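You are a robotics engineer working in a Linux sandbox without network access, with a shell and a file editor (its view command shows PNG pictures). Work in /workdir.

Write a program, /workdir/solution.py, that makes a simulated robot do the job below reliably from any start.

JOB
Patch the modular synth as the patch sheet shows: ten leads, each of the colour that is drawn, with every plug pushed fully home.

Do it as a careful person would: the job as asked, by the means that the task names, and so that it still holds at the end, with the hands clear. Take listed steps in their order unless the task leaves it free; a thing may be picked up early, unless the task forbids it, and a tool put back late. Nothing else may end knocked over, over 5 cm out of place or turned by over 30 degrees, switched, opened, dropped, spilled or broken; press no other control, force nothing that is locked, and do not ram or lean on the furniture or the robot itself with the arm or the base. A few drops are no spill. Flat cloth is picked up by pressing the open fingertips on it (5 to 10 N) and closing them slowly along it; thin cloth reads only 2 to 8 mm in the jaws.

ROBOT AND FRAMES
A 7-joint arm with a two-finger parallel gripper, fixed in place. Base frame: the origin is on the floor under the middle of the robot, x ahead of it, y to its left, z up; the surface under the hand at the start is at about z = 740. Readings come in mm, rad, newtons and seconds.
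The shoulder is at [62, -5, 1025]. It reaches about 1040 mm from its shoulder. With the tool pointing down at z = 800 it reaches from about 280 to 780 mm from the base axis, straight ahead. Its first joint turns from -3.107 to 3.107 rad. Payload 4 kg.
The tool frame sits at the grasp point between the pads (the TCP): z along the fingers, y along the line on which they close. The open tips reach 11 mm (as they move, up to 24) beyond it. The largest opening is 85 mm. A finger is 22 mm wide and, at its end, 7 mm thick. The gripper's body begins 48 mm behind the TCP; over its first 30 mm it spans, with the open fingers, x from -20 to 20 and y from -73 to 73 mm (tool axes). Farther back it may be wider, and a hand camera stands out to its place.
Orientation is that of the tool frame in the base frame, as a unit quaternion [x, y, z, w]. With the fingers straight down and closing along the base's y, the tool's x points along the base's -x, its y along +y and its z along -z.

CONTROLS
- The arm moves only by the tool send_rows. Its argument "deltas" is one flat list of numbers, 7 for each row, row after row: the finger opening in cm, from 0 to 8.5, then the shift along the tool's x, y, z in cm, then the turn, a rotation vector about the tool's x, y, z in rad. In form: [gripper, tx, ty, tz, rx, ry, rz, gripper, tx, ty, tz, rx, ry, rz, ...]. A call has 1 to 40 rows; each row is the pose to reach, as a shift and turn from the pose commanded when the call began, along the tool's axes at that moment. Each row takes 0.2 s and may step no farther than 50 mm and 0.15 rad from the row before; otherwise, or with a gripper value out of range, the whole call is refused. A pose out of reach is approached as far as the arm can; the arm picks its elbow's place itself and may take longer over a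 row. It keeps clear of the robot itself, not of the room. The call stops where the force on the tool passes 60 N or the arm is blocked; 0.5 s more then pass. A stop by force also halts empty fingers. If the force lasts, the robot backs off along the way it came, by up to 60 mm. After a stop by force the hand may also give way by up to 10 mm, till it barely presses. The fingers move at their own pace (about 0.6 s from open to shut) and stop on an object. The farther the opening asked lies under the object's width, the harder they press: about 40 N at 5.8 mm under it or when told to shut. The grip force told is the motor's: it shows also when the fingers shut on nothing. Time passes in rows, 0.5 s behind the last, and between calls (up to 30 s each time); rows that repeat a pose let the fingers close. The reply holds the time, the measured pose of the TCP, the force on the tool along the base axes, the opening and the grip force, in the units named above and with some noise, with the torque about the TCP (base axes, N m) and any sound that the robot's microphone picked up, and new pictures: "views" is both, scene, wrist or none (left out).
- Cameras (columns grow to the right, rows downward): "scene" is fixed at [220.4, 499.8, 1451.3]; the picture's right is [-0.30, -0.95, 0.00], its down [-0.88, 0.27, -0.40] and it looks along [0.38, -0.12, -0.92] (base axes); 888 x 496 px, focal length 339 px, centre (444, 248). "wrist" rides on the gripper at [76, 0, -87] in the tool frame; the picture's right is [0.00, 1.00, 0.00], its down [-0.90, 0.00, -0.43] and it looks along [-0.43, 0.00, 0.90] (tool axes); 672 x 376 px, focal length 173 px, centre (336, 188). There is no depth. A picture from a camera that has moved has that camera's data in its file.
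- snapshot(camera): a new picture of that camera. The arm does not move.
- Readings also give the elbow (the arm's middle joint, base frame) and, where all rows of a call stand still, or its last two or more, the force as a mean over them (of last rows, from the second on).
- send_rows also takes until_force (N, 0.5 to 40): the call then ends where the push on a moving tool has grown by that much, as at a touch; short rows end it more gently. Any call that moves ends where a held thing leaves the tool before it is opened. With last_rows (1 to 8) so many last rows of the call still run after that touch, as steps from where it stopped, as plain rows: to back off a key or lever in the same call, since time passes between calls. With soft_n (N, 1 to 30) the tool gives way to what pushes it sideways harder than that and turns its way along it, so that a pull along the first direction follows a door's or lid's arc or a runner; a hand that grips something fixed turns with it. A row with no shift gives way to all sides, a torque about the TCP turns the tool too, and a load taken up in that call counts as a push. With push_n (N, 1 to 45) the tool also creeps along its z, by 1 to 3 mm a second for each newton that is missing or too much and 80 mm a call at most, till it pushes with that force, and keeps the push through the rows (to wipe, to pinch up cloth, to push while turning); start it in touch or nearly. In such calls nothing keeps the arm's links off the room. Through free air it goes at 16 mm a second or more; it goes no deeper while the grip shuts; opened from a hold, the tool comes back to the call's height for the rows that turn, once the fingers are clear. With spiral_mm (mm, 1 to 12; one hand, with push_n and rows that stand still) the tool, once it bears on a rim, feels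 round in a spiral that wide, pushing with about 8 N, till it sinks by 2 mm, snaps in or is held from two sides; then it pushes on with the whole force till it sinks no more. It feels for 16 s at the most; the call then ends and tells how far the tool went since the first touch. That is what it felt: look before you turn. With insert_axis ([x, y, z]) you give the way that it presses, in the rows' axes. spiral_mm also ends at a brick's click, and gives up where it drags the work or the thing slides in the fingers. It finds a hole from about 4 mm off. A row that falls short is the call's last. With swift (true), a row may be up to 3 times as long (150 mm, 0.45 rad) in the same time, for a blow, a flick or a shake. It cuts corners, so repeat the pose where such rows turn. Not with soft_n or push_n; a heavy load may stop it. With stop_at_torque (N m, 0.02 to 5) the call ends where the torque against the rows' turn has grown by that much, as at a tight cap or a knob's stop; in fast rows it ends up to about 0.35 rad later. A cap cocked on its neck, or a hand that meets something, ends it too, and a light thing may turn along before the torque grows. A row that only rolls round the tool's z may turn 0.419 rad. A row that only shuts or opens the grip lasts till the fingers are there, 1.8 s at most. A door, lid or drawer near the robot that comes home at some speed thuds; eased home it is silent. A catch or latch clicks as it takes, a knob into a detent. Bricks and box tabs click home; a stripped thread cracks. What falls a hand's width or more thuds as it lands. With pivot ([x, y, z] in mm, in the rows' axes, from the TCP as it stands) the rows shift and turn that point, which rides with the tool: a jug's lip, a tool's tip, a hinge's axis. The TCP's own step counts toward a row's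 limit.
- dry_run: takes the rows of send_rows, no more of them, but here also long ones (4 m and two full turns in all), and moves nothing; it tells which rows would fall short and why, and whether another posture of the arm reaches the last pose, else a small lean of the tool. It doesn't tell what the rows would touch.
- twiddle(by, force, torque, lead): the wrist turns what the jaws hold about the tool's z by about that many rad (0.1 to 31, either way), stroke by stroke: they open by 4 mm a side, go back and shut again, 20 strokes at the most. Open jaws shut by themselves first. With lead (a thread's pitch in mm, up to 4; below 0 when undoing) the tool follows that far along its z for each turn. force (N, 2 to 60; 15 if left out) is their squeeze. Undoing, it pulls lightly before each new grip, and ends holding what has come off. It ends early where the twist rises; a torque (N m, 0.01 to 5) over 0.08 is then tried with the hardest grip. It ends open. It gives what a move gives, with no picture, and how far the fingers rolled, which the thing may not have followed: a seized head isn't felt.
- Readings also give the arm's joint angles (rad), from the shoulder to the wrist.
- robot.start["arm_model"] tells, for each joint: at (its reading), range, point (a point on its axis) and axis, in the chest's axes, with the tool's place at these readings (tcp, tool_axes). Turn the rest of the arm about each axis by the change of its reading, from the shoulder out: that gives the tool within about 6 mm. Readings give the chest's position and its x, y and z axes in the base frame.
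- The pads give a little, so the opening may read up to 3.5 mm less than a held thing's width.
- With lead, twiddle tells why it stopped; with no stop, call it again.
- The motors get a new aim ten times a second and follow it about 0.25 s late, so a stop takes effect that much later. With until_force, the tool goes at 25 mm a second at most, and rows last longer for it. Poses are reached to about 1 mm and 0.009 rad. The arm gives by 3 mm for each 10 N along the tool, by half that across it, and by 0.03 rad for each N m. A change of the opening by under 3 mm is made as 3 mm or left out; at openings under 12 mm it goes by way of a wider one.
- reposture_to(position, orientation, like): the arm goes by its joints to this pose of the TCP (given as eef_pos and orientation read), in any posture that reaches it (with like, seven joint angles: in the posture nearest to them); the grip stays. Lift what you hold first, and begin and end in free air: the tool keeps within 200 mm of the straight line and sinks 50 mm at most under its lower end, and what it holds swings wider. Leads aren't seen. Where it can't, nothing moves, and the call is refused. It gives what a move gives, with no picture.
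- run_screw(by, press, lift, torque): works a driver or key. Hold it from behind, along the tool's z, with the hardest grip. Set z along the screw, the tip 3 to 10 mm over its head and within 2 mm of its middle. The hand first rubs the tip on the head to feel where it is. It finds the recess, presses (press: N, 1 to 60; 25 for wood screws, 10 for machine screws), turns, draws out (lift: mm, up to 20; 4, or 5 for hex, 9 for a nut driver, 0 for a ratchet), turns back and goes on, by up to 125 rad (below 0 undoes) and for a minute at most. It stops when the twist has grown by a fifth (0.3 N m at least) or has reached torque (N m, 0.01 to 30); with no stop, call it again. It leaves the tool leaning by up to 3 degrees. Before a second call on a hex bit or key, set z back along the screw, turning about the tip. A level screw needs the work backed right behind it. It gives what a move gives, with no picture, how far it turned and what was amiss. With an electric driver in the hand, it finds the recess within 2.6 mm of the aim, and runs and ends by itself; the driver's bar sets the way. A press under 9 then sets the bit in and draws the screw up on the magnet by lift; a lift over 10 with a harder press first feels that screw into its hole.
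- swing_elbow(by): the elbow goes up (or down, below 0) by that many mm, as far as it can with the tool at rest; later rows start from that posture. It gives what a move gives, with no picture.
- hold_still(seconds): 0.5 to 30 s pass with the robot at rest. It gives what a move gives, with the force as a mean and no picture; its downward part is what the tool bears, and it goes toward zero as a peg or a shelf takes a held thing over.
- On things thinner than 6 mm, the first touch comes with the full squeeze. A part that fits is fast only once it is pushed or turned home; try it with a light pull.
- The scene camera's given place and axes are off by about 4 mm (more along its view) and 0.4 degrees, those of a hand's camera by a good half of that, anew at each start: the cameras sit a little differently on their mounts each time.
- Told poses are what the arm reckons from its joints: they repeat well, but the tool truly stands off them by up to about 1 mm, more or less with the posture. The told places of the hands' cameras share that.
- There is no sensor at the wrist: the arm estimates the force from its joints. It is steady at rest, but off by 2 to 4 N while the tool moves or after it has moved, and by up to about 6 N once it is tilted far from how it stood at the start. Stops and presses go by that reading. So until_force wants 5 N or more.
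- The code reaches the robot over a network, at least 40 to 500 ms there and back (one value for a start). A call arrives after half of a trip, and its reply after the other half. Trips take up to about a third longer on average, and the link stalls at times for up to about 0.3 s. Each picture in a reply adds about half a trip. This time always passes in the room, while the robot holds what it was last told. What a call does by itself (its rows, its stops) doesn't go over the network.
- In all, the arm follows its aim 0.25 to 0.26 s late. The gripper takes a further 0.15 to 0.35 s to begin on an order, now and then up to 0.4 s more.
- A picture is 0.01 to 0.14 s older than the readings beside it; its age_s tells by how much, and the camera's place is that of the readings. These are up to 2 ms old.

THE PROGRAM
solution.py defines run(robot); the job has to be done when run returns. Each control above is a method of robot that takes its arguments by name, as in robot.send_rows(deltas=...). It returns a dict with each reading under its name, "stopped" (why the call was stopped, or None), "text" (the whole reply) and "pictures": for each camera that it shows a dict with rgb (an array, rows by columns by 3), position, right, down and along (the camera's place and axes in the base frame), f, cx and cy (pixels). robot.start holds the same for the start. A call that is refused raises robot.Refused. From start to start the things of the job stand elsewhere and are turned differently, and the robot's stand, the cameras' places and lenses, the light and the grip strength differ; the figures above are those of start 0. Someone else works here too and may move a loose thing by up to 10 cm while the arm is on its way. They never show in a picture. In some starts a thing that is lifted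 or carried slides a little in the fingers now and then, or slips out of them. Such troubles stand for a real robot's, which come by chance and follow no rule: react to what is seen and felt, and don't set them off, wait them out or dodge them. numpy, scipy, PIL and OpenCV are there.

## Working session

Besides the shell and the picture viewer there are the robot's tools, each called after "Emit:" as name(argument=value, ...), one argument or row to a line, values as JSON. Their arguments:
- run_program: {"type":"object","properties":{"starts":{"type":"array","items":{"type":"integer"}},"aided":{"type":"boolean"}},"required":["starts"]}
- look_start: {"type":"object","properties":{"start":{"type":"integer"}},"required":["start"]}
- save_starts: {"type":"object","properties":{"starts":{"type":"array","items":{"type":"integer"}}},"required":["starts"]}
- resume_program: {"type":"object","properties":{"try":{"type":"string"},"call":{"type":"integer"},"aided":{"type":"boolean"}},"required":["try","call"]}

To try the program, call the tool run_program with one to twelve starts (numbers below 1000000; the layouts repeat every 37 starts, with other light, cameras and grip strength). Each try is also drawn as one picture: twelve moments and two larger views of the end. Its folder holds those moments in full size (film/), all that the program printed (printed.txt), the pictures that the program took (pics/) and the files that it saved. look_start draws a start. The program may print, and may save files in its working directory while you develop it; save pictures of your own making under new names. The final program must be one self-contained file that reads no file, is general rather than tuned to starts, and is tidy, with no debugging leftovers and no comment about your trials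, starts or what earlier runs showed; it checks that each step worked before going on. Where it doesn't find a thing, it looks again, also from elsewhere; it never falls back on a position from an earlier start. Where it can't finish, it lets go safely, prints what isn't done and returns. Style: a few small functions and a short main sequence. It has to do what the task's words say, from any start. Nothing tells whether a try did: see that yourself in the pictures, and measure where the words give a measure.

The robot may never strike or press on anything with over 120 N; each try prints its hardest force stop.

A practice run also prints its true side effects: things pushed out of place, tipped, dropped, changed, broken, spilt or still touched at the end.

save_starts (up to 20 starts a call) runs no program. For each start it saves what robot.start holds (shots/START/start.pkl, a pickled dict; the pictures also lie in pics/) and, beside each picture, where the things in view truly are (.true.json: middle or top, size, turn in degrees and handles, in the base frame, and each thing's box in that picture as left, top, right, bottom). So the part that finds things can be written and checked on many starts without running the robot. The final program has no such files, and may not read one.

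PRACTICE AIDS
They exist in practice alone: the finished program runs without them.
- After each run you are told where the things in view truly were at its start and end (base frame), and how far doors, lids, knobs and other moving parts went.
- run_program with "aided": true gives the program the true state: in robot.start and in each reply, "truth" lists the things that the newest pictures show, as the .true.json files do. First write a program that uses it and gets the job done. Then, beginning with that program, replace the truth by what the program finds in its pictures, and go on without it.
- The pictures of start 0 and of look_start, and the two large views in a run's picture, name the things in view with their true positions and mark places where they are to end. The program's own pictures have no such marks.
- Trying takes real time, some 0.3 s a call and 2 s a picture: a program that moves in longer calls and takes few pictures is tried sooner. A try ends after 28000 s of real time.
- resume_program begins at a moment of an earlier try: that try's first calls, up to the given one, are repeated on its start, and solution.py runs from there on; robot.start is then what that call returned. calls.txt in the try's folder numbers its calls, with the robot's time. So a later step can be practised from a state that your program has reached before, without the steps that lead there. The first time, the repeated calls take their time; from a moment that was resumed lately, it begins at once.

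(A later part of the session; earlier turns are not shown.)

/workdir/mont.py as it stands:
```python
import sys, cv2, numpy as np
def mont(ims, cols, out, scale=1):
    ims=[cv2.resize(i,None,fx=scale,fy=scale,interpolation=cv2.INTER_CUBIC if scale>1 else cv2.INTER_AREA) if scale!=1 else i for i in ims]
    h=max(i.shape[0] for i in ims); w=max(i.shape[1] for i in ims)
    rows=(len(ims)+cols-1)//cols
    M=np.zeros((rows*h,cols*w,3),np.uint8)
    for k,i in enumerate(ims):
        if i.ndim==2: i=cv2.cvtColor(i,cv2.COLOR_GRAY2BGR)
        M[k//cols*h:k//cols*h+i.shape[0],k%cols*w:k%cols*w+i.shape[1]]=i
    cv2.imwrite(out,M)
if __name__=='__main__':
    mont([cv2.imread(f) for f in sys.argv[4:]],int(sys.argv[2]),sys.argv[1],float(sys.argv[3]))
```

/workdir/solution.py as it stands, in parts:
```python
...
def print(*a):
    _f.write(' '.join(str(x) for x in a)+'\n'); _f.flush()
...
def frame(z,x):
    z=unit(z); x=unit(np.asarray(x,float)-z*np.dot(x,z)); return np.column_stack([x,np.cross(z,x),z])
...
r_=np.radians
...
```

View /workdir/v/a.png

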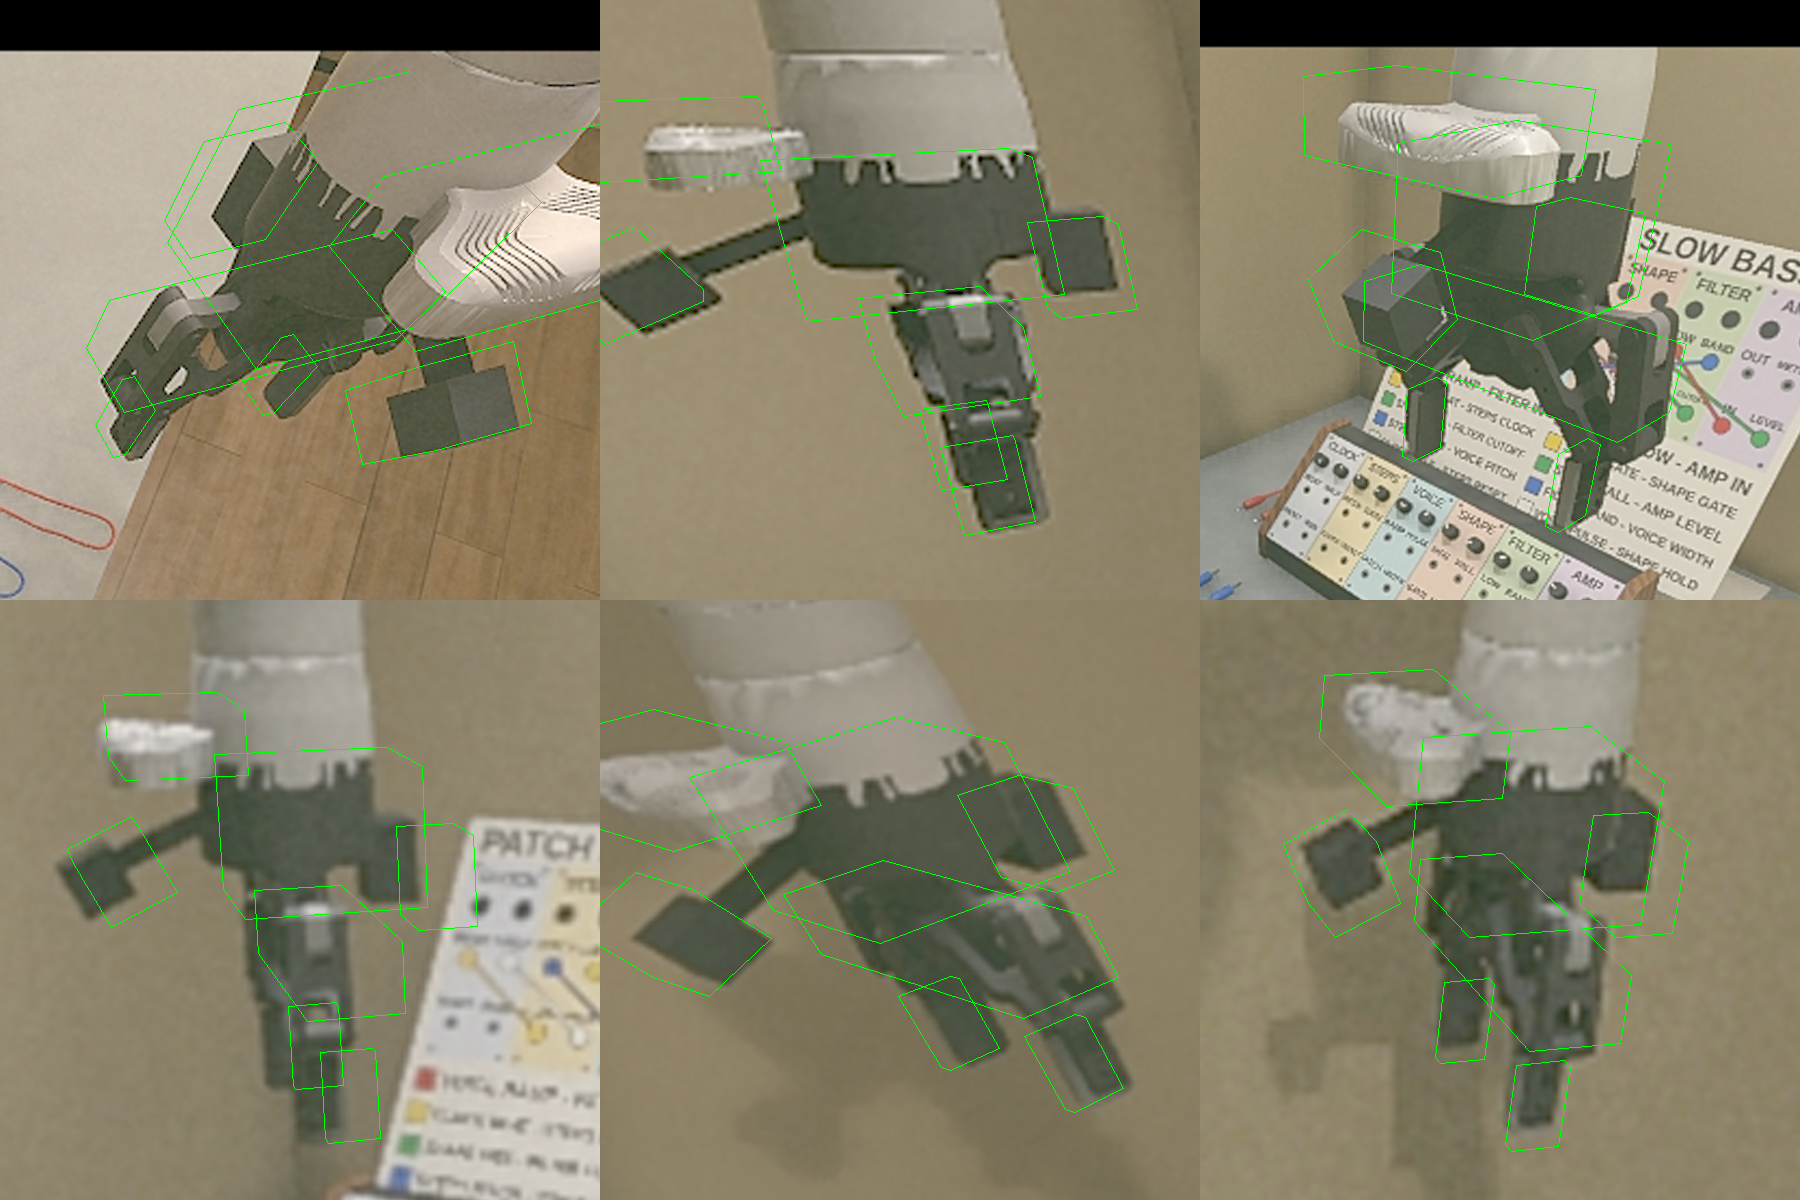

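```bash
cd /workdir; df -h . | tail -1; mkdir -p src; cat > src/10_head.py <<'E'
"""Patch the modular synth: ten leads, each plug found by eye, picked up and pushed home.

Lengths are in mm and angles in rad. The work frame has its origin on the table under the middle
of the lower jack row, x towards the back, y to the left and z up. A hand pose is
(x, y, z, yaw, roll, tilt): at yaw 0 the hand camera is on the far side, and tilt swings the
fingertips towards the camera's side.
"""
import itertools

import cv2
import numpy as np
from scipy.optimize import least_squares
from scipy.spatial.transform import Rotation

deg = np.radians
UP = np.array([0.0, 0.0, 1.0])

# The synth: its panel slopes by 45 degrees and has two rows of twelve jacks.
TABLE_Z, JACK_Z, JACK_PITCH, ROW_PITCH = 740.0, 51.5, 30.0, 42.0
ACROSS = np.array([0.0, -1.0, 0.0])
SLOPE = np.array([1.0, 0.0, 1.0]) / np.sqrt(2)
NORMAL = np.array([-1.0, 0.0, 1.0]) / np.sqrt(2)
LOWER, UPPER = 0, 1
JACKS = [(row, column) for row in (LOWER, UPPER) for column in range(12)]
MODULE_TINTS = [(190, 194, 197), (226, 202, 135), (160, 195, 195), (226, 180, 150), (185, 205, 145), (200, 180, 200)]

E
cat > src/20_geo.py <<'E'

# ---------------------------------------------------------------- geometry

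def unit(v):
    return v / np.linalg.norm(v, axis=-1, keepdims=True)


def wrap(angle):
    return (angle + np.pi) % (2 * np.pi) - np.pi


def rigid(rotation, shift):
    T = np.eye(4)
    T[:3, :3], T[:3, 3] = rotation, shift
    return T


def upright(x, y, z, yaw):
    return rigid(Rotation.from_euler("z", yaw).as_matrix(), (x, y, z))


def apply(T, points):
    return np.asarray(points, float) @ T[:3, :3].T + T[:3, 3]


def matrix(pose):
    turn = Rotation.from_euler("ZXY", [pose[3], pose[4], -pose[5]]).as_matrix()
    return rigid(turn * [1, -1, -1], pose[:3])


def pose_of(T, yaw_near=0.0):
    yaw, roll, tilt = Rotation.from_matrix(T[:3, :3] * [1, -1, -1]).as_euler("ZXY")
    return np.r_[T[:3, 3], yaw_near + wrap(yaw - yaw_near), roll, -tilt]


def shifted(pose, by):
    return np.r_[pose[:3] + by, pose[3:]]


def between(poses, step=40.0, turn=0.13):
    """The poses on straight lines through the given ones, without the first."""
    out = []
    for a, b in zip(poses, poses[1:]):
        n = int(np.ceil(max(np.linalg.norm((b - a)[:3]) / step, np.abs(b - a)[3:].sum() / turn / 1.1, 1e-9)))
        out += [a + (b - a) * k / n for k in range(1, n + 1)]
    return out


def on_panel(across, up, out=0.0):
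    across, up, out = (np.asarray(v, float)[..., None] for v in (across, up, out))
    return JACK_Z * UP + across * ACROSS + up * SLOPE + out * NORMAL


def jack_at(jack, out=0.0):
    return on_panel((jack[1] - 5.5) * JACK_PITCH, jack[0] * ROW_PITCH, out)


# ---------------------------------------------------------------- pictures

class View:
    """A picture with its camera's place: told (base frame) and place (work frame, corrected)."""

    def __init__(self, picture):
        self.rgb = np.asarray(picture["rgb"])
        self.f, self.centre = picture["f"], np.array([picture["cx"], picture["cy"]]) - 0.5
        axes = np.column_stack([picture["right"], picture["down"], picture["along"]])
        self.told = self.place = rigid(axes, picture["position"])

    def settle(self, work, mount):
        self.place = np.linalg.inv(work) @ self.told @ mount
        return self

    def pixels(self, points):
        seen = (points - self.place[:3, 3]) @ self.place[:3, :3]
        return seen[..., :2] / np.maximum(seen[..., 2:], 1e-3) * self.f + self.centre

    def sample(self, image, points):
        """The image's values where these points are seen; zero outside the picture."""
        flat = np.clip(self.pixels(points), -9, 9999).reshape(-1, 2).astype(np.float32)
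        padded = np.pad(flat, ((0, -len(flat) % 512), (0, 0))).reshape(-1, 512, 2)
        values = cv2.remap(image, padded, None, cv2.INTER_LINEAR).reshape(-1, *image.shape[2:])
        return values[:len(flat)].reshape(*points.shape[:-1], *image.shape[2:])

E
cat > src/30_arm.py <<'E'

# ---------------------------------------------------------------- the arm

class Trouble(Exception):
    """A step that did not work out; the caller may try it in another way."""


class Joints:
    """The arm's kinematics, to foresee the postures that straight moves lead to."""

    def __init__(self, start):
        model, chest = start["arm_model"], np.array(start["chest position"])
        self.at, self.limit = np.array(model["at"]), np.array(model["range"])
        self.points, self.axes = np.array(model["point"]) + chest, np.array(model["axis"])
        self.tool = rigid(np.array(model["tool_axes"]).T, model["tcp"] + chest)
        self.cross = np.cross(np.eye(3), self.axes[:, None])

    def forward(self, q):
        d = (q - self.at)[:, None, None]
        turns = np.eye(3) + np.sin(d) * self.cross + (1 - np.cos(d)) * self.cross @ self.cross
        R, t, points, axes = np.eye(3), np.zeros(3), [], []
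        for turn, point, axis in zip(turns, self.points, self.axes):
            points.append(R @ point + t)
            axes.append(R @ axis)
            R = R @ turn
            t = points[-1] - R @ point
        return rigid(R, t) @ self.tool, np.array(points), np.array(axes)

    def towards(self, q, goal):
        """The posture near q that reaches the goal and its joints' places, or None."""
        free = np.ones(7)
        low, high = self.limit[:, 0] + 0.02, self.limit[:, 1] - 0.02
        for _ in range(8):
            T, points, axes = self.forward(q)
            error = np.r_[(goal - T)[:3, 3] / 1000, np.cross(T[:3, :3].T, goal[:3, :3].T).sum(0) / 2]
            if np.abs(error).max() < 1e-3:
                return q, points
            J = np.vstack([np.cross(axes, T[:3, 3] - points).T / 1000, axes.T]) * free
            q = q + J.T @ np.linalg.solve(J @ J.T + 1e-5 * np.eye(6), error)
            free[(q < low) | (q > high)] = 0
            q = np.clip(q, low, high)
        return None


class Arm:
    """Moves the hand through poses of the work frame and takes pictures."""

    def __init__(self, robot):
        self.robot, self.joints = robot, Joints(robot.start)
        self.work, self.mount, self.opening = np.eye(4), np.eye(4), 85.0
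        self.read(robot.start)
        self.aim = self.told

    def read(self, reply):
        self.reply, self.q = reply, np.array(reply["joint angles"])
        self.told = rigid(Rotation.from_quat(reply["orientation"]).as_matrix(), reply["eef_pos"])
        self.width = reply["grip_width"]

    @property
    def hand(self):
        return np.linalg.inv(self.work) @ self.told

    @property
    def pose(self):
        return pose_of(np.linalg.inv(self.work) @ self.aim, self.q[6])

    @property
    def force(self):
        return self.work[:3, :3].T @ self.reply.get("mean force", self.reply["ft_force"])

    def rows(self, poses, look=False, **options):
        """One call through these poses. True if nothing stopped it."""
        goals = [self.work @ matrix(pose) for pose in poses]
        deltas = []
        for goal in goals:
            step = np.linalg.inv(self.aim) @ goal
            deltas += [self.opening / 10, *step[:3, 3] / 10, *Rotation.from_matrix(step[:3, :3]).as_rotvec()]
        self.read(self.robot.send_rows(deltas=[float(v) for v in deltas], views="wrist" if look else "none", **options))
        miss = np.linalg.inv(goals[-1]) @ self.told
        off = np.linalg.norm(miss[:3, 3]) > 14 or Rotation.from_matrix(miss[:3, :3]).magnitude() > 0.06
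        arrived = not (self.reply["stopped"] or off)
        self.aim = goals[-1] if arrived else self.told
        return arrived

    def go(self, *poses, opening=None, step=40.0, look=False):
        """Moves through the poses in free air; with look, returns the hand camera's view."""
        self.opening = self.opening if opening is None else opening
        path = between([self.pose, *poses], step) or [self.pose]
        while path:
            turned = np.cumsum(np.abs(np.diff([self.pose, *path], axis=0))[:, 3:].sum(1))
            n = min(40, np.sum(turned < 2.8))
            if not self.rows(path[:n], look and n == len(path)):
                raise Trouble(f"the move fell short ({self.reply['stopped']})")
            path = path[n:]
        return self.view() if look else None

    def view(self):
        return View(self.reply["pictures"]["wrist"]).settle(self.work, self.mount)

    def foresee(self, poses, q=None):
        """The postures and the joints' places along straight moves through the poses, or None."""
        q, steps = self.q if q is None else q, []
        for pose in between(poses, 50.0, 0.2):
            reached = self.joints.towards(q, self.work @ matrix(pose))
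            if reached is None:
                return None
            q = reached[0]
            steps.append((pose, q, apply(np.linalg.inv(self.work), reached[1])))
        return steps

E
cat > src/40_synth.py <<'E'

# ---------------------------------------------------------------- finding the synth

def tones(rgb):
    """Brightness and two colour differences, as logarithms."""
    r, g, b = np.moveaxis(np.log(np.asarray(rgb, np.float32) + 12), -1, 0)
    return np.stack([0.12 * (r + g + b), r - g, b - g], -1)


def panel_pattern():
    """Points on the synth's front and the tones that they show, without their mean."""
    spots = [(60 * m - 150 + a, up, MODULE_TINTS[m]) for m in range(6) for a in (-20, 0, 20) for up in (-12, 24, 50)]
    spots += [(a, up, (45, 48, 42)) for a in range(-150, 151, 30) for up in (-30, 113)]
    spots += [(a, up, (115, 75, 45)) for a in (-186, 186) for up in (0, 40, 80)]
    across, up, colours = zip(*spots)
    pattern = tones(colours) - tones(colours).mean(0)
    return on_panel(across, up), pattern / np.linalg.norm(pattern)


def spot_synth(views):
    """The work frame, to a few mm, at which the panel's pattern best fits views of the base frame."""
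    points, pattern = panel_pattern()
    images = [cv2.GaussianBlur(tones(view.rgb), (0, 0), 1.2) for view in views]

    def best_at(places, yaw):
        spread, score = apply(upright(0, 0, TABLE_Z, yaw), points) + np.pad(places, ((0, 0), (0, 1)))[:, None], 0
        for view, image in zip(views, images):
            seen = view.sample(image, spread)
            seen -= seen.mean(1, keepdims=True)
            score = score + np.maximum((seen * pattern).sum((1, 2)) / (np.linalg.norm(seen, axis=(1, 2)) + 0.2), 0) ** 2
        return score.max(), *places[score.argmax()], yaw

    grid = np.mgrid[-200:900:16, -800:900:16].reshape(2, -1).T
    grid = grid[np.hypot(*grid.T) < 900]
    rough = sorted(best_at(grid[grid @ [np.cos(yaw), np.sin(yaw)] > 350], yaw) for yaw in deg(np.arange(-90, 91, 5)))
    near = np.mgrid[-14:15:2, -14:15:2].reshape(2, -1).T
    score, x, y, yaw = max(best_at(near + (x, y), yaw + turn) for _, x, y, yaw in rough[-4:] for turn in deg(np.arange(-4, 5)))
    return upright(x, y, TABLE_Z, yaw) if score > 0.4 else None


def jack_marks(view, reach):
    """(jack, pixel) for the empty jacks that the view shows within reach of where they should be."""
    grid = np.arange(-reach - 7, reach + 7.01, 0.25)
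    across, up = np.meshgrid(grid, grid)
    radius = np.hypot(*np.mgrid[-6:6.01:0.25, -6:6.01:0.25])
    hole, rim = ((radius < 2.2) / np.sum(radius < 2.2), (radius > 5) * (radius < 6) / np.sum((radius > 5) * (radius < 6)))
    grey, marks = view.rgb.astype(np.float32).mean(2), []
    for jack in JACKS:
        patch = view.sample(grey, jack_at(jack) + across[..., None] * ACROSS + up[..., None] * SLOPE)
        contrast = cv2.filter2D(patch, -1, rim - hole) * (np.hypot(across, up) <= reach)
        i, j = np.unravel_index(contrast.argmax(), patch.shape)
        spot = patch[i - 24:i + 25, j - 24:j + 25]
        if contrast[i, j] <= 0 or spot.shape != radius.shape:
            continue
        around, darkest = spot[rim > 0], spot[hole > 0].min()
        if around.min() < 0.78 * around.mean() or darkest > 0.6 * around.mean() or around.mean() < 0.6 * np.percentile(grey, 90):
            continue
        weight = np.maximum(darkest + 0.4 * (around.mean() - darkest) - spot, 0) * (radius < 4)
        a, b = ((weight * g[i - 24:i + 25, j - 24:j + 25]).sum() / weight.sum() for g in (across, up))
        marks.append((jack, view.pixels(jack_at(jack) + a * ACROSS + b * SLOPE)))
    return marks


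def fit_synth(arm, views):
    """Fits the work frame and the hand camera's mount to the jacks seen. True if they agree."""
    def frames(x):
        return start @ upright(*x[:4]), rigid(Rotation.from_rotvec(x[7:]).as_matrix(), x[4:7])

    def misses(x):
        work, mount = frames(x)
        off = [view.settle(work, mount).pixels(points) - pixels for view, points, pixels in seen]
        return np.r_[np.concatenate(off).ravel(), x[2] / 2, x[4:7] / 2, x[7:] / 0.004]

    start, x = arm.work, np.zeros(10)
    for reach in (7.0, 3.0, 1.5):
        found = [(view, jack_marks(view.settle(*frames(x)), reach)) for view in views]
        seen = [(view, np.array([jack_at(j) for j, _ in marks]), np.array([p for _, p in marks])) for view, marks in found if marks]
        if sum(len(points) for _, points, _ in seen) < 12:
            return False
        fit = least_squares(misses, x, loss="soft_l1", f_scale=0.3)
        x = fit.x
    log("fit", x.round(3), len(fit.fun) // 2, np.median(np.abs(fit.fun)).round(2))  #DEV
    arm.work, arm.mount = frames(x)
    return np.median(np.abs(fit.fun)) < 0.5

E
cat > dev_head.py <<'E'
import pickle as _pk, time as _time, os as _os
import numpy as _np, cv2 as _cv
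_np.set_printoptions(suppress=True, linewidth=200, precision=2)
_f = open('dbg.txt', 'w'); _n = [0, 0.]; _t0 = _time.time()
def log(*a):
    _f.write(f'[{_n[0]} {_n[1]:.0f}s {_time.time()-_t0:.0f}r] ' + ' '.join(str(x) for x in a) + '\n'); _f.flush()
class Rec:
    def __init__(s, robot):
        s.r = robot; s.Refused = robot.Refused; s.start = robot.start; s.f = open('rec.pkl', 'wb'); s.put('start', {}, robot.start)
    def put(s, name, kw, o):
        o = dict(o)
        if o.get('pictures'):
            o['pictures'] = {k: {**p, 'rgb': _cv.imencode('.png', p['rgb'])[1]} for k, p in o['pictures'].items()}
        _pk.dump((name, kw, o), s.f); s.f.flush(); _n[1] = o.get('clock', _n[1])
    def __getattr__(s, name):
        def call(**kw):
            o = getattr(s.r, name)(**kw); _n[0] += 1; s.put(name, kw, o); return o
        return call
E
cat > build.py <<'E'
import sys,glob,re
def source(dev=True,main=None):
    fs=sorted(glob.glob('/workdir/src/*.py'))
    s=''.join(open(f).read() for f in fs)
    if not dev:
        return ''.join(l for l in s.splitlines(True) if '#DEV' not in l)
    s+='\n'+(open(main).read() if main else '')
    return s
if __name__=='__main__':
    if sys.argv[1]=='final': s=source(False)
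    else: s=open('dev_head.py').read()+source(True,sys.argv[2] if len(sys.argv)>2 else None)+'\n_run=run\ndef run(robot):\n    _run(Rec(robot))\n'
    compile(s,'s','exec'); open('solution.py','w').write(s)
E
cat > lib.py <<'E'
import pickle,glob,sys,time,cv2,numpy as np,build
from mont import mont
np.set_printoptions(suppress=True,linewidth=200,precision=2)
def log(*a): print(*a)
exec(compile(build.source(),'SRC','exec'))
def rundir(r): return sorted(glob.glob(f'/workdir/runs/{r}*'))[-1]
def load(r):
    out=[]; f=open(rundir(r)+'/rec.pkl','rb')
    while True:
        try: out.append(pickle.load(f))
        except Exception: return out
def dec(o):
    o=dict(o)
    if o.get('pictures'): o['pictures']={k:{**p,'rgb':cv2.imdecode(p['rgb'],1)} for k,p in o['pictures'].items()}
    return o
class End(BaseException): pass
class Replay:
    class Refused(Exception): pass
    def __init__(s,r,stop=10**9): s.L=load(r); s.start=dec(s.L[0][2]); s.n=0; s.stop=stop
    def __getattr__(s,name):
        def call(**kw):
            s.n+=1
            if s.n>=len(s.L) or s.n>s.stop: raise End()
            assert s.L[s.n][0]==name,(s.n,name,s.L[s.n][0])
            return dec(s.L[s.n][2])
        return call
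E
cat > m_survey.py <<'E'
def run(robot):
    arm=Arm(robot)
    arm.work=spot_synth([View(p) for p in robot.start['pictures'].values()])
    log(arm.pose,arm.q)
    P=lambda x,y,z,a=0,r=0,t=0: np.r_[x,y,z,deg([a,r,t])]
    arm.go(P(-130,0,300,60),opening=20)
    views=[]
    for p in [P(-90,60,170,0,0,10),P(-40,120,150,-40,0,35),P(-10,0,130,0,0,30),P(-40,-120,150,40,0,35),P(-90,-60,150,70,0,5),
        P(-60,-300,150),P(-200,-250,150),P(-170,0,150),P(-200,230,150),P(-60,290,170),P(-60,100,260,0,0,20),P(-50,0,290,90,0,0),P(-20,-30,290,90,35,0),P(-20,-130,290,70,45,0)]:
        st=arm.foresee([arm.pose,p])
        if st is None: log('no',p); continue
        views.append(arm.go(p,look=True)); log(p,arm.q,(arm.q-st[-1][1]),arm.hand[:3,3]-p[:3])
    log(fit_synth(arm,views[:5]))
    log(robot.dry_run(deltas=[2,0,0,3,0,0,0, 2,0,0,90,0,0,0]))
    robot.snapshot(camera='scene')
E
python3 build.py dev m_survey.py
```

```text
/dev/vda        252G  1.6G   80G   2% /
```

Emit:
run_program(
  starts=[0,1,3,8,10,12,23],
)

```text
start 0: the program ran to its end; ended at 34 s after 15 calls; force stops 0; side effects: none; picture: runs/007_start0/film.png
truly, at the start (base frame, mm): yellow patch lead middle [345.0, 366.0, 743.0]; yellow patch plug middle [397.0, 445.0, 745.0], turned 136.0 degrees; yellow patch plug middle [421.0, 421.0, 745.0], turned 136.0 degrees; blue patch lead middle [519.0, 236.0, 743.0]; blue patch plug middle [579.0, 309.0, 745.0], turned 130.0 degrees; blue patch plug middle [600.0, 283.0, 745.0], turned 130.0 degrees; yellow patch lead middle [144.0, 522.0, 743.0]; yellow patch plug middle [217.0, 581.0, 745.0], turned 118.0 degrees; yellow patch plug middle [233.0, 551.0, 745.0], turned 118.0 degrees; red patch lead middle [468.0, 787.0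, 743.0]; red patch plug middle [377.0, 775.0, 745.0], turned 108.0 degrees; red patch plug middle [384.0, 742.0, 745.0], turned 109.0 degrees; green patch lead middle [421.0, 221.0, 743.0]; green patch plug middle [465.0, 304.0, 745.0], turned 142.0 degrees; green patch plug middle [491.0, 283.0, 745.0], turned 142.0 degrees; green patch lead middle [315.0, 443.0, 743.0]
truly, at the end (base frame, mm): yellow patch lead middle [345.0, 366.0, 743.0]; yellow patch plug middle [397.0, 445.0, 745.0], turned 136.0 degrees; yellow patch plug middle [421.0, 421.0, 745.0], turned 136.0 degrees; blue patch lead middle [519.0, 236.0, 743.0]; blue patch plug middle [579.0, 309.0, 745.0], turned 130.0 degrees; blue patch plug middle [600.0, 283.0, 745.0], turned 130.0 degrees; yellow patch lead middle [144.0, 522.0, 743.0]; yellow patch plug middle [217.0, 581.0, 745.0], turned 118.0 degrees; yellow patch plug middle [233.0, 551.0, 745.0], turned 118.0 degrees; red patch lead middle [468.0, 787.0, 743.0]; red patch plug middle [377.0, 775.0, 745.0], turned 108.0 degrees; red patch plug middle [384.0, 742.0, 745.0], turned 109.0 degrees; green patch lead middle [421.0, 221.0, 743.0]; green patch plug middle [465.0, 304.0, 745.0], turned 142.0 degrees; green patch plug middle [491.0, 283.0, 745.0], turned 142.0 degrees; green patch lead middle [315.0, 443.0, 743.0]

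start 1: the program ran to its end; ended at 32 s after 14 calls; force stops 0; side effects: none; picture: runs/007_start1/film.png
truly, at the start (base frame, mm): yellow patch lead middle [308.0, 83.0, 744.0]; yellow patch plug middle [394.0, 117.0, 746.0], turned 101.0 degrees; yellow patch plug middle [404.0, 89.0, 745.0], turned 100.0 degrees; blue patch lead middle [356.0, -104.0, 743.0]; blue patch plug middle [447.0, -81.0, 745.0], turned 94.0 degrees; blue patch plug middle [449.0, -114.0, 745.0], turned 94.0 degrees; yellow patch lead middle [453.0, 379.0, 743.0]; yellow patch plug middle [541.0, 414.0, 745.0], turned 101.0 degrees; yellow patch plug middle [548.0, 381.0, 745.0], turned 102.0 degrees; red patch lead middle [711.0, 381.0, 743.0]; red patch plug middle [617.0, 380.0, 745.0], turned 101.0 degrees; red patch plug middle [623.0, 347.0, 745.0], turned 101.0 degrees; green patch lead middle [346.0, -20.0, 743.0]; green patch plug middle [440.0, -12.0, 745.0], turned 84.0 degrees; green patch plug middle [437.0, -46.0, 745.0], turned 84.0 degrees; green patch lead middle [369.0, 113.0, 743.0]
truly, at the end (base frame, mm): yellow patch lead middle [308.0, 83.0, 744.0]; yellow patch plug middle [394.0, 117.0, 746.0], turned 101.0 degrees; yellow patch plug middle [404.0, 89.0, 745.0], turned 100.0 degrees; blue patch lead middle [356.0, -104.0, 743.0]; blue patch plug middle [447.0, -81.0, 745.0], turned 94.0 degrees; blue patch plug middle [449.0, -114.0, 745.0], turned 94.0 degrees; yellow patch lead middle [453.0, 379.0, 743.0]; yellow patch plug middle [541.0, 414.0, 745.0], turned 101.0 degrees; yellow patch plug middle [548.0, 381.0, 745.0], turned 102.0 degrees; red patch plug middle [617.0, 380.0, 745.0], turned 101.0 degrees; green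 patch lead middle [346.0, -20.0, 743.0]; green patch plug middle [440.0, -12.0, 745.0], turned 84.0 degrees; green patch plug middle [437.0, -46.0, 745.0], turned 84.0 degrees; green patch lead middle [369.0, 113.0, 743.0]; green patch plug middle [446.0, 160.0, 745.0], turned 106.0 degrees; green patch plug middle [465.0, 129.0, 745.0], turned 109.0 degrees

start 3: the program ran to its end; ended at 33 s after 15 calls; force stops 0; side effects: none; picture: runs/007_start3/film.png
truly, at the start (base frame, mm): yellow patch lead middle [254.0, 293.0, 743.0]; yellow patch plug middle [317.0, 363.0, 745.0], turned 127.0 degrees; yellow patch plug middle [338.0, 336.0, 745.0], turned 127.0 degrees; blue patch lead middle [437.0, 141.0, 743.0]; blue patch plug middle [481.0, 223.0, 745.0], turned 142.0 degrees; blue patch plug middle [508.0, 202.0, 745.0], turned 142.0 degrees; yellow patch lead middle [76.0, 475.0, 743.0]; yellow patch plug middle [161.0, 516.0, 745.0], turned 105.0 degrees; yellow patch plug middle [170.0, 483.0, 745.0], turned 105.0 degrees; red patch lead middle [328.0, 687.0, 743.0]; red patch plug middle [266.0, 617.0, 745.0], turned 149.0 degrees; red patch plug middle [295.0, 599.0, 745.0], turned 149.0 degrees; green patch lead middle [364.0, 198.0, 744.0]; green patch plug middle [425.0, 265.0, 745.0], turned 125.0 degrees; green patch plug middle [450.0, 244.0, 745.0], turned 128.0 degrees; green patch lead middle [224.0, 335.0, 743.0]
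truly, at the end (base frame, mm): yellow patch lead middle [254.0, 293.0, 743.0]; yellow patch plug middle [317.0, 363.0, 745.0], turned 127.0 degrees; yellow patch plug middle [338.0, 336.0, 745.0], turned 127.0 degrees; blue patch lead middle [437.0, 141.0, 743.0]; blue patch plug middle [481.0, 223.0, 745.0], turned 142.0 degrees; blue patch plug middle [508.0, 202.0, 745.0], turned 142.0 degrees; yellow patch lead middle [76.0, 475.0, 743.0]; yellow patch plug middle [161.0, 516.0, 745.0], turned 105.0 degrees; yellow patch plug middle [170.0, 483.0, 745.0], turned 105.0 degrees; red patch lead middle [328.0, 687.0, 743.0]; red patch plug middle [266.0, 617.0, 745.0], turned 149.0 degrees; red patch plug middle [295.0, 599.0, 745.0], turned 149.0 degrees; green patch lead middle [364.0, 198.0, 744.0]; green patch plug middle [425.0, 265.0, 745.0], turned 125.0 degrees; green patch plug middle [450.0, 244.0, 745.0], turned 128.0 degrees; green patch lead middle [224.0, 335.0, 743.0]

start 8: the program ran to its end; ended at 42 s after 15 calls; force stops 0; side effects: none; picture: runs/007_start8/film.png
truly, at the start (base frame, mm): yellow patch lead middle [363.0, 53.0, 743.0]; yellow patch plug middle [456.0, 72.0, 745.0], turned 91.0 degrees; yellow patch plug middle [457.0, 38.0, 745.0], turned 91.0 degrees; blue patch lead middle [292.0, -143.0, 743.0]; blue patch plug middle [384.0, -126.0, 745.0], turned 92.0 degrees; blue patch plug middle [385.0, -160.0, 745.0], turned 89.0 degrees; yellow patch lead middle [357.0, 306.0, 743.0]; yellow patch plug middle [448.0, 332.0, 745.0], turned 95.0 degrees; yellow patch plug middle [451.0, 298.0, 745.0], turned 95.0 degrees; red patch lead middle [626.0, 305.0, 743.0]; red patch plug middle [534.0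, 324.0, 745.0], turned 89.0 degrees; red patch plug middle [533.0, 290.0, 745.0], turned 89.0 degrees; green patch lead middle [364.0, -99.0, 743.0]; green patch plug middle [453.0, -68.0, 745.0], turned 98.0 degrees; green patch plug middle [458.0, -102.0, 745.0], turned 99.0 degrees; green patch lead middle [354.0, 112.0, 743.0]
truly, at the end (base frame, mm): yellow patch lead middle [363.0, 53.0, 743.0]; yellow patch plug middle [456.0, 72.0, 745.0], turned 91.0 degrees; yellow patch plug middle [457.0, 38.0, 745.0], turned 91.0 degrees; blue patch lead middle [292.0, -143.0, 743.0]; blue patch plug middle [384.0, -126.0, 745.0], turned 92.0 degrees; blue patch plug middle [385.0, -160.0, 745.0], turned 89.0 degrees; yellow patch lead middle [357.0, 306.0, 743.0]; yellow patch plug middle [448.0, 332.0, 745.0], turned 95.0 degrees; yellow patch plug middle [451.0, 298.0, 745.0], turned 95.0 degrees; red patch lead middle [626.0, 305.0, 743.0]; red patch plug middle [534.0, 324.0, 745.0], turned 89.0 degrees; red patch plug middle [533.0, 290.0, 745.0], turned 89.0 degrees; green patch lead middle [364.0, -99.0, 743.0]; green patch plug middle [453.0, -68.0, 745.0], turned 98.0 degrees; green patch plug middle [458.0, -102.0, 745.0], turned 99.0 degrees; green patch lead middle [354.0, 112.0, 743.0]

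start 10: the program ran to its end; ended at 36 s after 15 calls; force stops 0; side effects: none; picture: runs/007_start10/film.png
truly, at the start (base frame, mm): yellow patch lead middle [196.0, 357.0, 743.0]; yellow patch plug middle [257.0, 429.0, 745.0], turned 129.0 degrees; yellow patch plug middle [279.0, 402.0, 745.0], turned 129.0 degrees; blue patch lead middle [305.0, 216.0, 745.0]; blue patch plug middle [386.0, 265.0, 746.0], turned 110.0 degrees; blue patch plug middle [400.0, 224.0, 745.0], turned 107.0 degrees; yellow patch lead middle [99.0, 510.0, 744.0]; yellow patch plug middle [126.0, 601.0, 745.0], turned 174.0 degrees; red patch lead middle [247.0, 718.0, 743.0]; red patch plug middle [162.0, 680.0, 745.0], turned 124.0 degrees; red patch plug middle [181.0, 652.0, 745.0], turned 124.0 degrees; green patch lead middle [289.0, 233.0, 746.0]; green patch plug middle [334.0, 314.0, 746.0], turned 140.0 degrees; green patch plug middle [361.0, 295.0, 746.0], turned 142.0 degrees; green patch lead middle [176.0, 426.0, 743.0]; green patch plug middle [220.0, 509.0, 745.0], turned 141.0 degrees
truly, at the end (base frame, mm): yellow patch lead middle [196.0, 357.0, 743.0]; yellow patch plug middle [257.0, 429.0, 745.0], turned 129.0 degrees; yellow patch plug middle [279.0, 402.0, 745.0], turned 129.0 degrees; blue patch lead middle [305.0, 216.0, 745.0]; blue patch plug middle [386.0, 265.0, 746.0], turned 110.0 degrees; blue patch plug middle [400.0, 224.0, 745.0], turned 107.0 degrees; yellow patch lead middle [99.0, 510.0, 744.0]; red patch plug middle [162.0, 680.0, 745.0], turned 124.0 degrees; red patch plug middle [181.0, 652.0, 745.0], turned 124.0 degrees; green patch lead middle [289.0, 233.0, 746.0]; green patch plug middle [334.0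, 314.0, 746.0], turned 140.0 degrees; green patch plug middle [361.0, 295.0, 746.0], turned 142.0 degrees; green patch lead middle [176.0, 426.0, 743.0]; green patch plug middle [220.0, 509.0, 745.0], turned 141.0 degrees; green patch plug middle [247.0, 488.0, 745.0], turned 141.0 degrees; red patch lead middle [365.0, 245.0, 747.0]

start 12: the program ran to its end; ended at 39 s after 15 calls; force stops 0; side effects: none; picture: runs/007_start12/film.png
truly, at the start (base frame, mm): yellow patch lead middle [410.0, 17.0, 743.0]; yellow patch plug middle [503.0, 30.0, 745.0], turned 87.0 degrees; yellow patch plug middle [501.0, -4.0, 745.0], turned 87.0 degrees; blue patch lead middle [305.0, -236.0, 743.0]; blue patch plug middle [380.0, -180.0, 745.0], turned 116.0 degrees; blue patch plug middle [395.0, -210.0, 745.0], turned 116.0 degrees; yellow patch lead middle [386.0, 223.0, 743.0]; yellow patch plug middle [460.0, 281.0, 745.0], turned 117.0 degrees; yellow patch plug middle [476.0, 251.0, 745.0], turned 117.0 degrees; red patch lead middle [755.0, 228.0, 743.0]; red patch plug middle [667.0, 260.0, 745.0], turned 81.0 degrees; red patch plug middle [661.0, 226.0, 745.0], turned 81.0 degrees; green patch lead middle [367.0, -140.0, 743.0]; green patch plug middle [456.0, -112.0, 745.0], turned 97.0 degrees; green patch plug middle [461.0, -145.0, 745.0], turned 97.0 degrees; green patch lead middle [332.0, 32.0, 744.0]
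truly, at the end (base frame, mm): yellow patch lead middle [410.0, 17.0, 743.0]; yellow patch plug middle [503.0, 30.0, 745.0], turned 87.0 degrees; yellow patch plug middle [501.0, -4.0, 745.0], turned 87.0 degrees; blue patch lead middle [305.0, -236.0, 743.0]; blue patch plug middle [380.0, -180.0, 745.0], turned 116.0 degrees; blue patch plug middle [395.0, -210.0, 745.0], turned 116.0 degrees; yellow patch lead middle [386.0, 223.0, 743.0]; green patch lead middle [367.0, -140.0, 743.0]; green patch plug middle [456.0, -112.0, 745.0], turned 97.0 degrees; green patch plug middle [461.0, -145.0, 745.0], turned 97.0 degrees; green patch lead middle [332.0, 32.0, 744.0]; green patch plug middle [424.0, 51.0, 745.0], turned 91.0 degrees; green patch plug middle [424.0, 17.0, 746.0], turned 90.0 degrees; red patch lead middle [437.0, -305.0, 743.0]; red patch plug middle [529.0, -329.0, 745.0], turned 65.0 degrees; red patch plug middle [514.0, -359.0, 745.0], turned 65.0 degrees

start 23: the program ran to its end; ended at 41 s after 15 calls; force stops 0; side effects: none; picture: runs/007_start23/film.png
truly, at the start (base frame, mm): yellow patch lead middle [325.0, 335.0, 743.0]; yellow patch plug middle [374.0, 416.0, 745.0], turned 139.0 degrees; yellow patch plug middle [399.0, 393.0, 745.0], turned 139.0 degrees; blue patch lead middle [456.0, 204.0, 743.0]; blue patch plug middle [524.0, 268.0, 745.0], turned 123.0 degrees; blue patch plug middle [543.0, 240.0, 745.0], turned 123.0 degrees; yellow patch lead middle [127.0, 440.0, 743.0]; yellow patch plug middle [160.0, 528.0, 745.0], turned 148.0 degrees; yellow patch plug middle [180.0, 517.0, 745.0], turned 156.0 degrees; red patch lead middle [440.0, 752.0, 743.0]; red patch plug middle [348.0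, 737.0, 745.0], turned 108.0 degrees; red patch plug middle [358.0, 705.0, 745.0], turned 108.0 degrees; green patch lead middle [395.0, 228.0, 743.0]; green patch plug middle [455.0, 301.0, 745.0], turned 130.0 degrees; green patch plug middle [477.0, 275.0, 745.0], turned 130.0 degrees; green patch lead middle [269.0, 376.0, 743.0]
truly, at the end (base frame, mm): yellow patch lead middle [325.0, 335.0, 743.0]; yellow patch plug middle [374.0, 416.0, 745.0], turned 139.0 degrees; yellow patch plug middle [399.0, 393.0, 745.0], turned 139.0 degrees; blue patch lead middle [456.0, 204.0, 743.0]; blue patch plug middle [524.0, 268.0, 745.0], turned 123.0 degrees; blue patch plug middle [543.0, 240.0, 745.0], turned 123.0 degrees; yellow patch lead middle [127.0, 440.0, 743.0]; yellow patch plug middle [160.0, 528.0, 745.0], turned 148.0 degrees; yellow patch plug middle [180.0, 517.0, 745.0], turned 156.0 degrees; red patch lead middle [440.0, 752.0, 743.0]; red patch plug middle [348.0, 737.0, 745.0], turned 108.0 degrees; red patch plug middle [358.0, 705.0, 745.0], turned 108.0 degrees; green patch lead middle [395.0, 228.0, 743.0]; green patch plug middle [455.0, 301.0, 745.0], turned 130.0 degrees; green patch plug middle [477.0, 275.0, 745.0], turned 130.0 degrees; green patch lead middle [269.0, 376.0, 743.0]
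```

```bash
cd /workdir; ls runs; for d in $(ls -d runs/* | tail -7); do grep "fit\|no \|True\|False" $d/dbg.txt | cut -c1-200; done; cut -c1-600 $d/dbg.txt
```

```text
002_start4
004_start1
005_start1
006_start1
007_start0
007_start1
007_start10
007_start12
007_start23
007_start3
007_start8
[13 34s 24r] no [-20.   -30.   290.     1.57   0.61   0.  ]
[13 34s 24r] no [ -20.   -130.    290.      1.22    0.79    0.  ]
[13 34s 24r] False
[14 34s 25r] {'stopped': None, 'text': 'would fall short: row 2 (row 2: joint 2, 4 at its end (1 is at the shoulder); short by 169.0 mm and 0.0 rad; no clear posture reaches the last pose from here)',
[10 25s 16r] no [-60. 290. 170.   0.   0.   0.]
[12 30s 19r] no [-20.   -30.   290.     1.57   0.61   0.  ]
[12 30s 19r] no [ -20.   -130.    290.      1.22    0.79    0.  ]
[12 30s 20r] fit [ 3.05  1.23  1.63 -0.01 -3.26 -1.33  0.88  0.   -0.    0.  ] 113 0.15
[12 30s 20r] True
[13 30s 21r] {'stopped': None, 'text': 'would fall short: row 2 (row 2: joint 2 at its end (1 is at the shoulder); short by 45.0 mm and 0.0 rad; no clear posture reaches the last pose from here)', 'wo
[13 34s 25r] no [-20.   -30.   290.     1.57   0.61   0.  ]
[13 34s 25r] no [ -20.   -130.    290.      1.22    0.79    0.  ]
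[13 34s 26r] fit [ 1.97  0.12 -1.19 -0.01 -0.29  3.85  2.9  -0.    0.    0.  ] 96 0.22
[13 34s 26r] True
[14 34s 27r] {'stopped': None, 'text': 'would fall short: row 2 (row 2: joint 2 at its end (1 is at the shoulder); short by 91.0 mm and 0.0 rad; no clear posture reaches the last pose from here)', 'wo
[13 36s 25r] no [-20.   -30.   290.     1.57   0.61   0.  ]
[13 36s 25r] no [ -20.   -130.    290.      1.22    0.79    0.  ]
[13 36s 26r] fit [ 1.65 -1.48 -0.38  0.   -0.09  0.45  4.25  0.   -0.01  0.  ] 111 0.21
[13 36s 26r] True
[14 36s 27r] {'stopped': None, 'text': 'would fall short: row 2 (row 2: joint 2 at its end (1 is at the shoulder); short by 54.0 mm and 0.0 rad; no clear posture reaches the last pose from here)', 'wo
[13 38s 23r] no [-20.   -30.   290.     1.57   0.61   0.  ]
[13 38s 23r] no [ -20.   -130.    290.      1.22    0.79    0.  ]
[13 38s 24r] fit [-0.34 -0.74  1.34 -0.03 -0.06 -1.16 -2.03  0.    0.01  0.01] 112 0.13
[13 38s 24r] True
[14 38s 25r] {'stopped': None, 'text': 'would fall short: row 2 (row 2: joint 2 at its end (1 is at the shoulder); short by 117.0 mm and 0.0 rad; no clear posture reaches the last pose from here)', 'w
[13 32s 23r] no [-20.   -30.   290.     1.57   0.61   0.  ]
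[13 32s 23r] no [ -20.   -130.    290.      1.22    0.79    0.  ]
[13 32s 24r] fit [-1.24  0.21  1.24 -0.01 -0.79  0.18  1.71 -0.    0.    0.  ] 98 0.09
[13 32s 24r] True
[14 32s 25r] {'stopped': None, 'text': 'would fall short: row 2 (row 2: joint 2 at its end (1 is at the shoulder); short by 70.0 mm and 0.0 rad; no clear posture reaches the last pose from here)', 'wo
[13 40s 24r] no [-20.   -30.   290.     1.57   0.61   0.  ]
[13 40s 24r] no [ -20.   -130.    290.      1.22    0.79    0.  ]
[13 40s 25r] fit [-3.3   0.22 -0.8   0.    0.75  0.15 -2.25 -0.   -0.    0.  ] 110 0.09
[13 40s 25r] True
[14 40s 26r] {'stopped': None, 'text': 'would fall short: row 2 (row 2: joint 2 at its end (1 is at the shoulder); short by 41.0 mm and 0.0 rad; no clear posture reaches the last pose from here)', 'wo
[0 0s 1r] [-152.22  221.52  307.3     3.21    0.     -0.  ] [ 0.35  0.3  -0.38  1.52  0.11  1.34  2.41]
[2 8s 6r] [-90.    60.   170.     0.     0.     0.17] [ 0.36  0.28  0.15  2.05  0.01  0.65 -0.3 ] [ 0. -0.  0.  0. -0. -0.  0.] [ 0.39  0.1  -0.3 ]
[3 11s 8r] [-40.   120.   150.    -0.7    0.     0.61] [ 1.26  0.65  0.85  1.96  0.22  0.56 -1.51] [ 0.09  0.05  0.15  0.01 -0.17 -0.04  0.16] [0.42 0.13 0.  ]
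[4 13s 9r] [-10.     0.   130.     0.     0.     0.52] [ 0.25  0.39  0.22  2.25  0.65 -0.02 -0.79] [ 0.   -0.    0.    0.   -0.01 -0.    0.02] [-0.2  -0.31  0.1 ]
[5 16s 11r] [ -40.   -120.    150.      0.7     0.      0.61] [-0.81  0.45 -0.23  2.11  2.19 -0.59 -1.09] [ 0.66 -0.61  1.25  0.02  1.11 -1.24 -1.23] [-0.33 -0.01 -0.6 ]
[6 19s 13r] [-90.   -60.   150.     1.22   0.     0.09] [-0.1   0.36  0.09  1.98  2.98 -0.79 -1.69] [ 0.07 -0.    0.09  0.   -0.04 -0.01  0.04] [ 0.19 -0.31  0.6 ]
[7 22s 15r] [ -60. -300.  150.    0.    0.    0.] [-0.27  0.61  0.55  1.62  2.78 -1.01 -2.27] [ 0.04  0.01  0.07 -0.   -0.05 -0.01  0.05] [ 0.   -0.32 -0.4 ]
[8 24s 16r] [-200. -250.  150.    0.    0.    0.] [-0.22  0.33  0.62  2.1   2.87 -0.79 -2.2 ] [ 0.   -0.    0.    0.   -0.01  0.01  0.01] [-0.27  0.32 -0.2 ]
[9 28s 17r] [-170.    0.  150.    0.    0.    0.] [ 0.84  0.32  0.96  2.2   2.77 -0.79 -2.85] [ 0.24  0.06  0.33  0.01 -0.15 -0.04  0.18] [ 0.54 -0.72 -0.3 ]
[10 30s 19r] [-200.  230.  150.    0.    0.    0.] [ 1.61  0.88  1.54  1.96  2.22 -1.3  -2.96] [ 0.02  0.08  0.1   0.   -0.06 -0.09  0.07] [-0.4  -0.52  0.1 ]
[11 33s 20r] [-60. 290. 170.   0.   0.   0.] [ 1.26  1.07  1.51  1.42  2.07 -1.59 -3.06] [-0.   -0.05 -0.08 -0.    0.06  0.06 -0.03] [-0.2   0.41  0.5 ]
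[12 36s 22r] [-60.   100.   260.     0.     0.     0.35] [ 1.42  0.81  1.87  1.94  2.18 -1.23 -2.55] [-0. -0. -0. -0. -0. -0.  0.] [ 0.32  0.78 -0.1 ]
[13 40s 24r] [-50.     0.   290.     1.57   0.     0.  ] [ 0.85  0.51  1.28  1.57  2.65 -1.43 -1.18] [-0.    0.    0.   -0.   -0.   -0.01 -0.  ] [ 0.58 -0.05  0.5 ]
[13 40s 24r] no [-20.   -30.   290.     1.57   0.61   0.  ]
[13 40s 24r] no [ -20.   -130.    290.      1.22    0.79    0.  ]
[13 40s 25r] fit [-3.3   0.22 -0.8   0.    0.75  0.15 -2.25 -0.   -0.    0.  ] 110 0.09
[13 40s 25r] True
[14 40s 26r] {'stopped': None, 'text': 'would fall short: row 2 (row 2: joint 2 at its end (1 is at the shoulder); short by 41.0 mm and 0.0 rad; no clear posture reaches the last pose from here)', 'would fall short': 'row 2 (row 2: joint 2 at its end (1 is at the shoulder); short by 41.0 mm and 0.0 rad; no clear posture reaches the last pose from here)', 'pictures': {}}
```

```bash
cd /workdir; cat > show.py <<'E'
from lib import *
# show.py run cols scale items(12w,13s,...) ; item may be run/12w
L={}; ims=[]
for it in sys.argv[4:]:
    r=sys.argv[1]
    if '/' in it: r,it=it.split('/')
    if r not in L: L[r]=load(r)
    it,*crop=it.split(':')
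    pics=dec(L[r][int(it[:-1])][2]).get('pictures') or {}
    k='wrist' if it[-1]=='w' else 'scene'
    if k not in pics: continue
    im=pics[k]['rgb'][...,::-1].copy()
    if crop:
        c=list(map(int,crop[0].split(','))); im=cv2.resize(im[c[1]:c[3],c[0]:c[2]],None,fx=672/(c[2]-c[0]),fy=672/(c[2]-c[0]),interpolation=cv2.INTER_CUBIC)
    cv2.putText(im,r[4:]+' '+it,(5,18),0,.6,(255,0,255),2); ims.append(im)
mont(ims,int(sys.argv[2]),'v/a.png',float(sys.argv[3]))
E
python3 show.py 007_start0 3 0.9 2w 3w 4w 007_start10/2w 007_start10/4w 007_start10/7w 007_start10/9w 007_start12/7w 007_start12/11w 007_start23/9w 007_start23/12w 007_start23/13w
```

```text
(no output)
```

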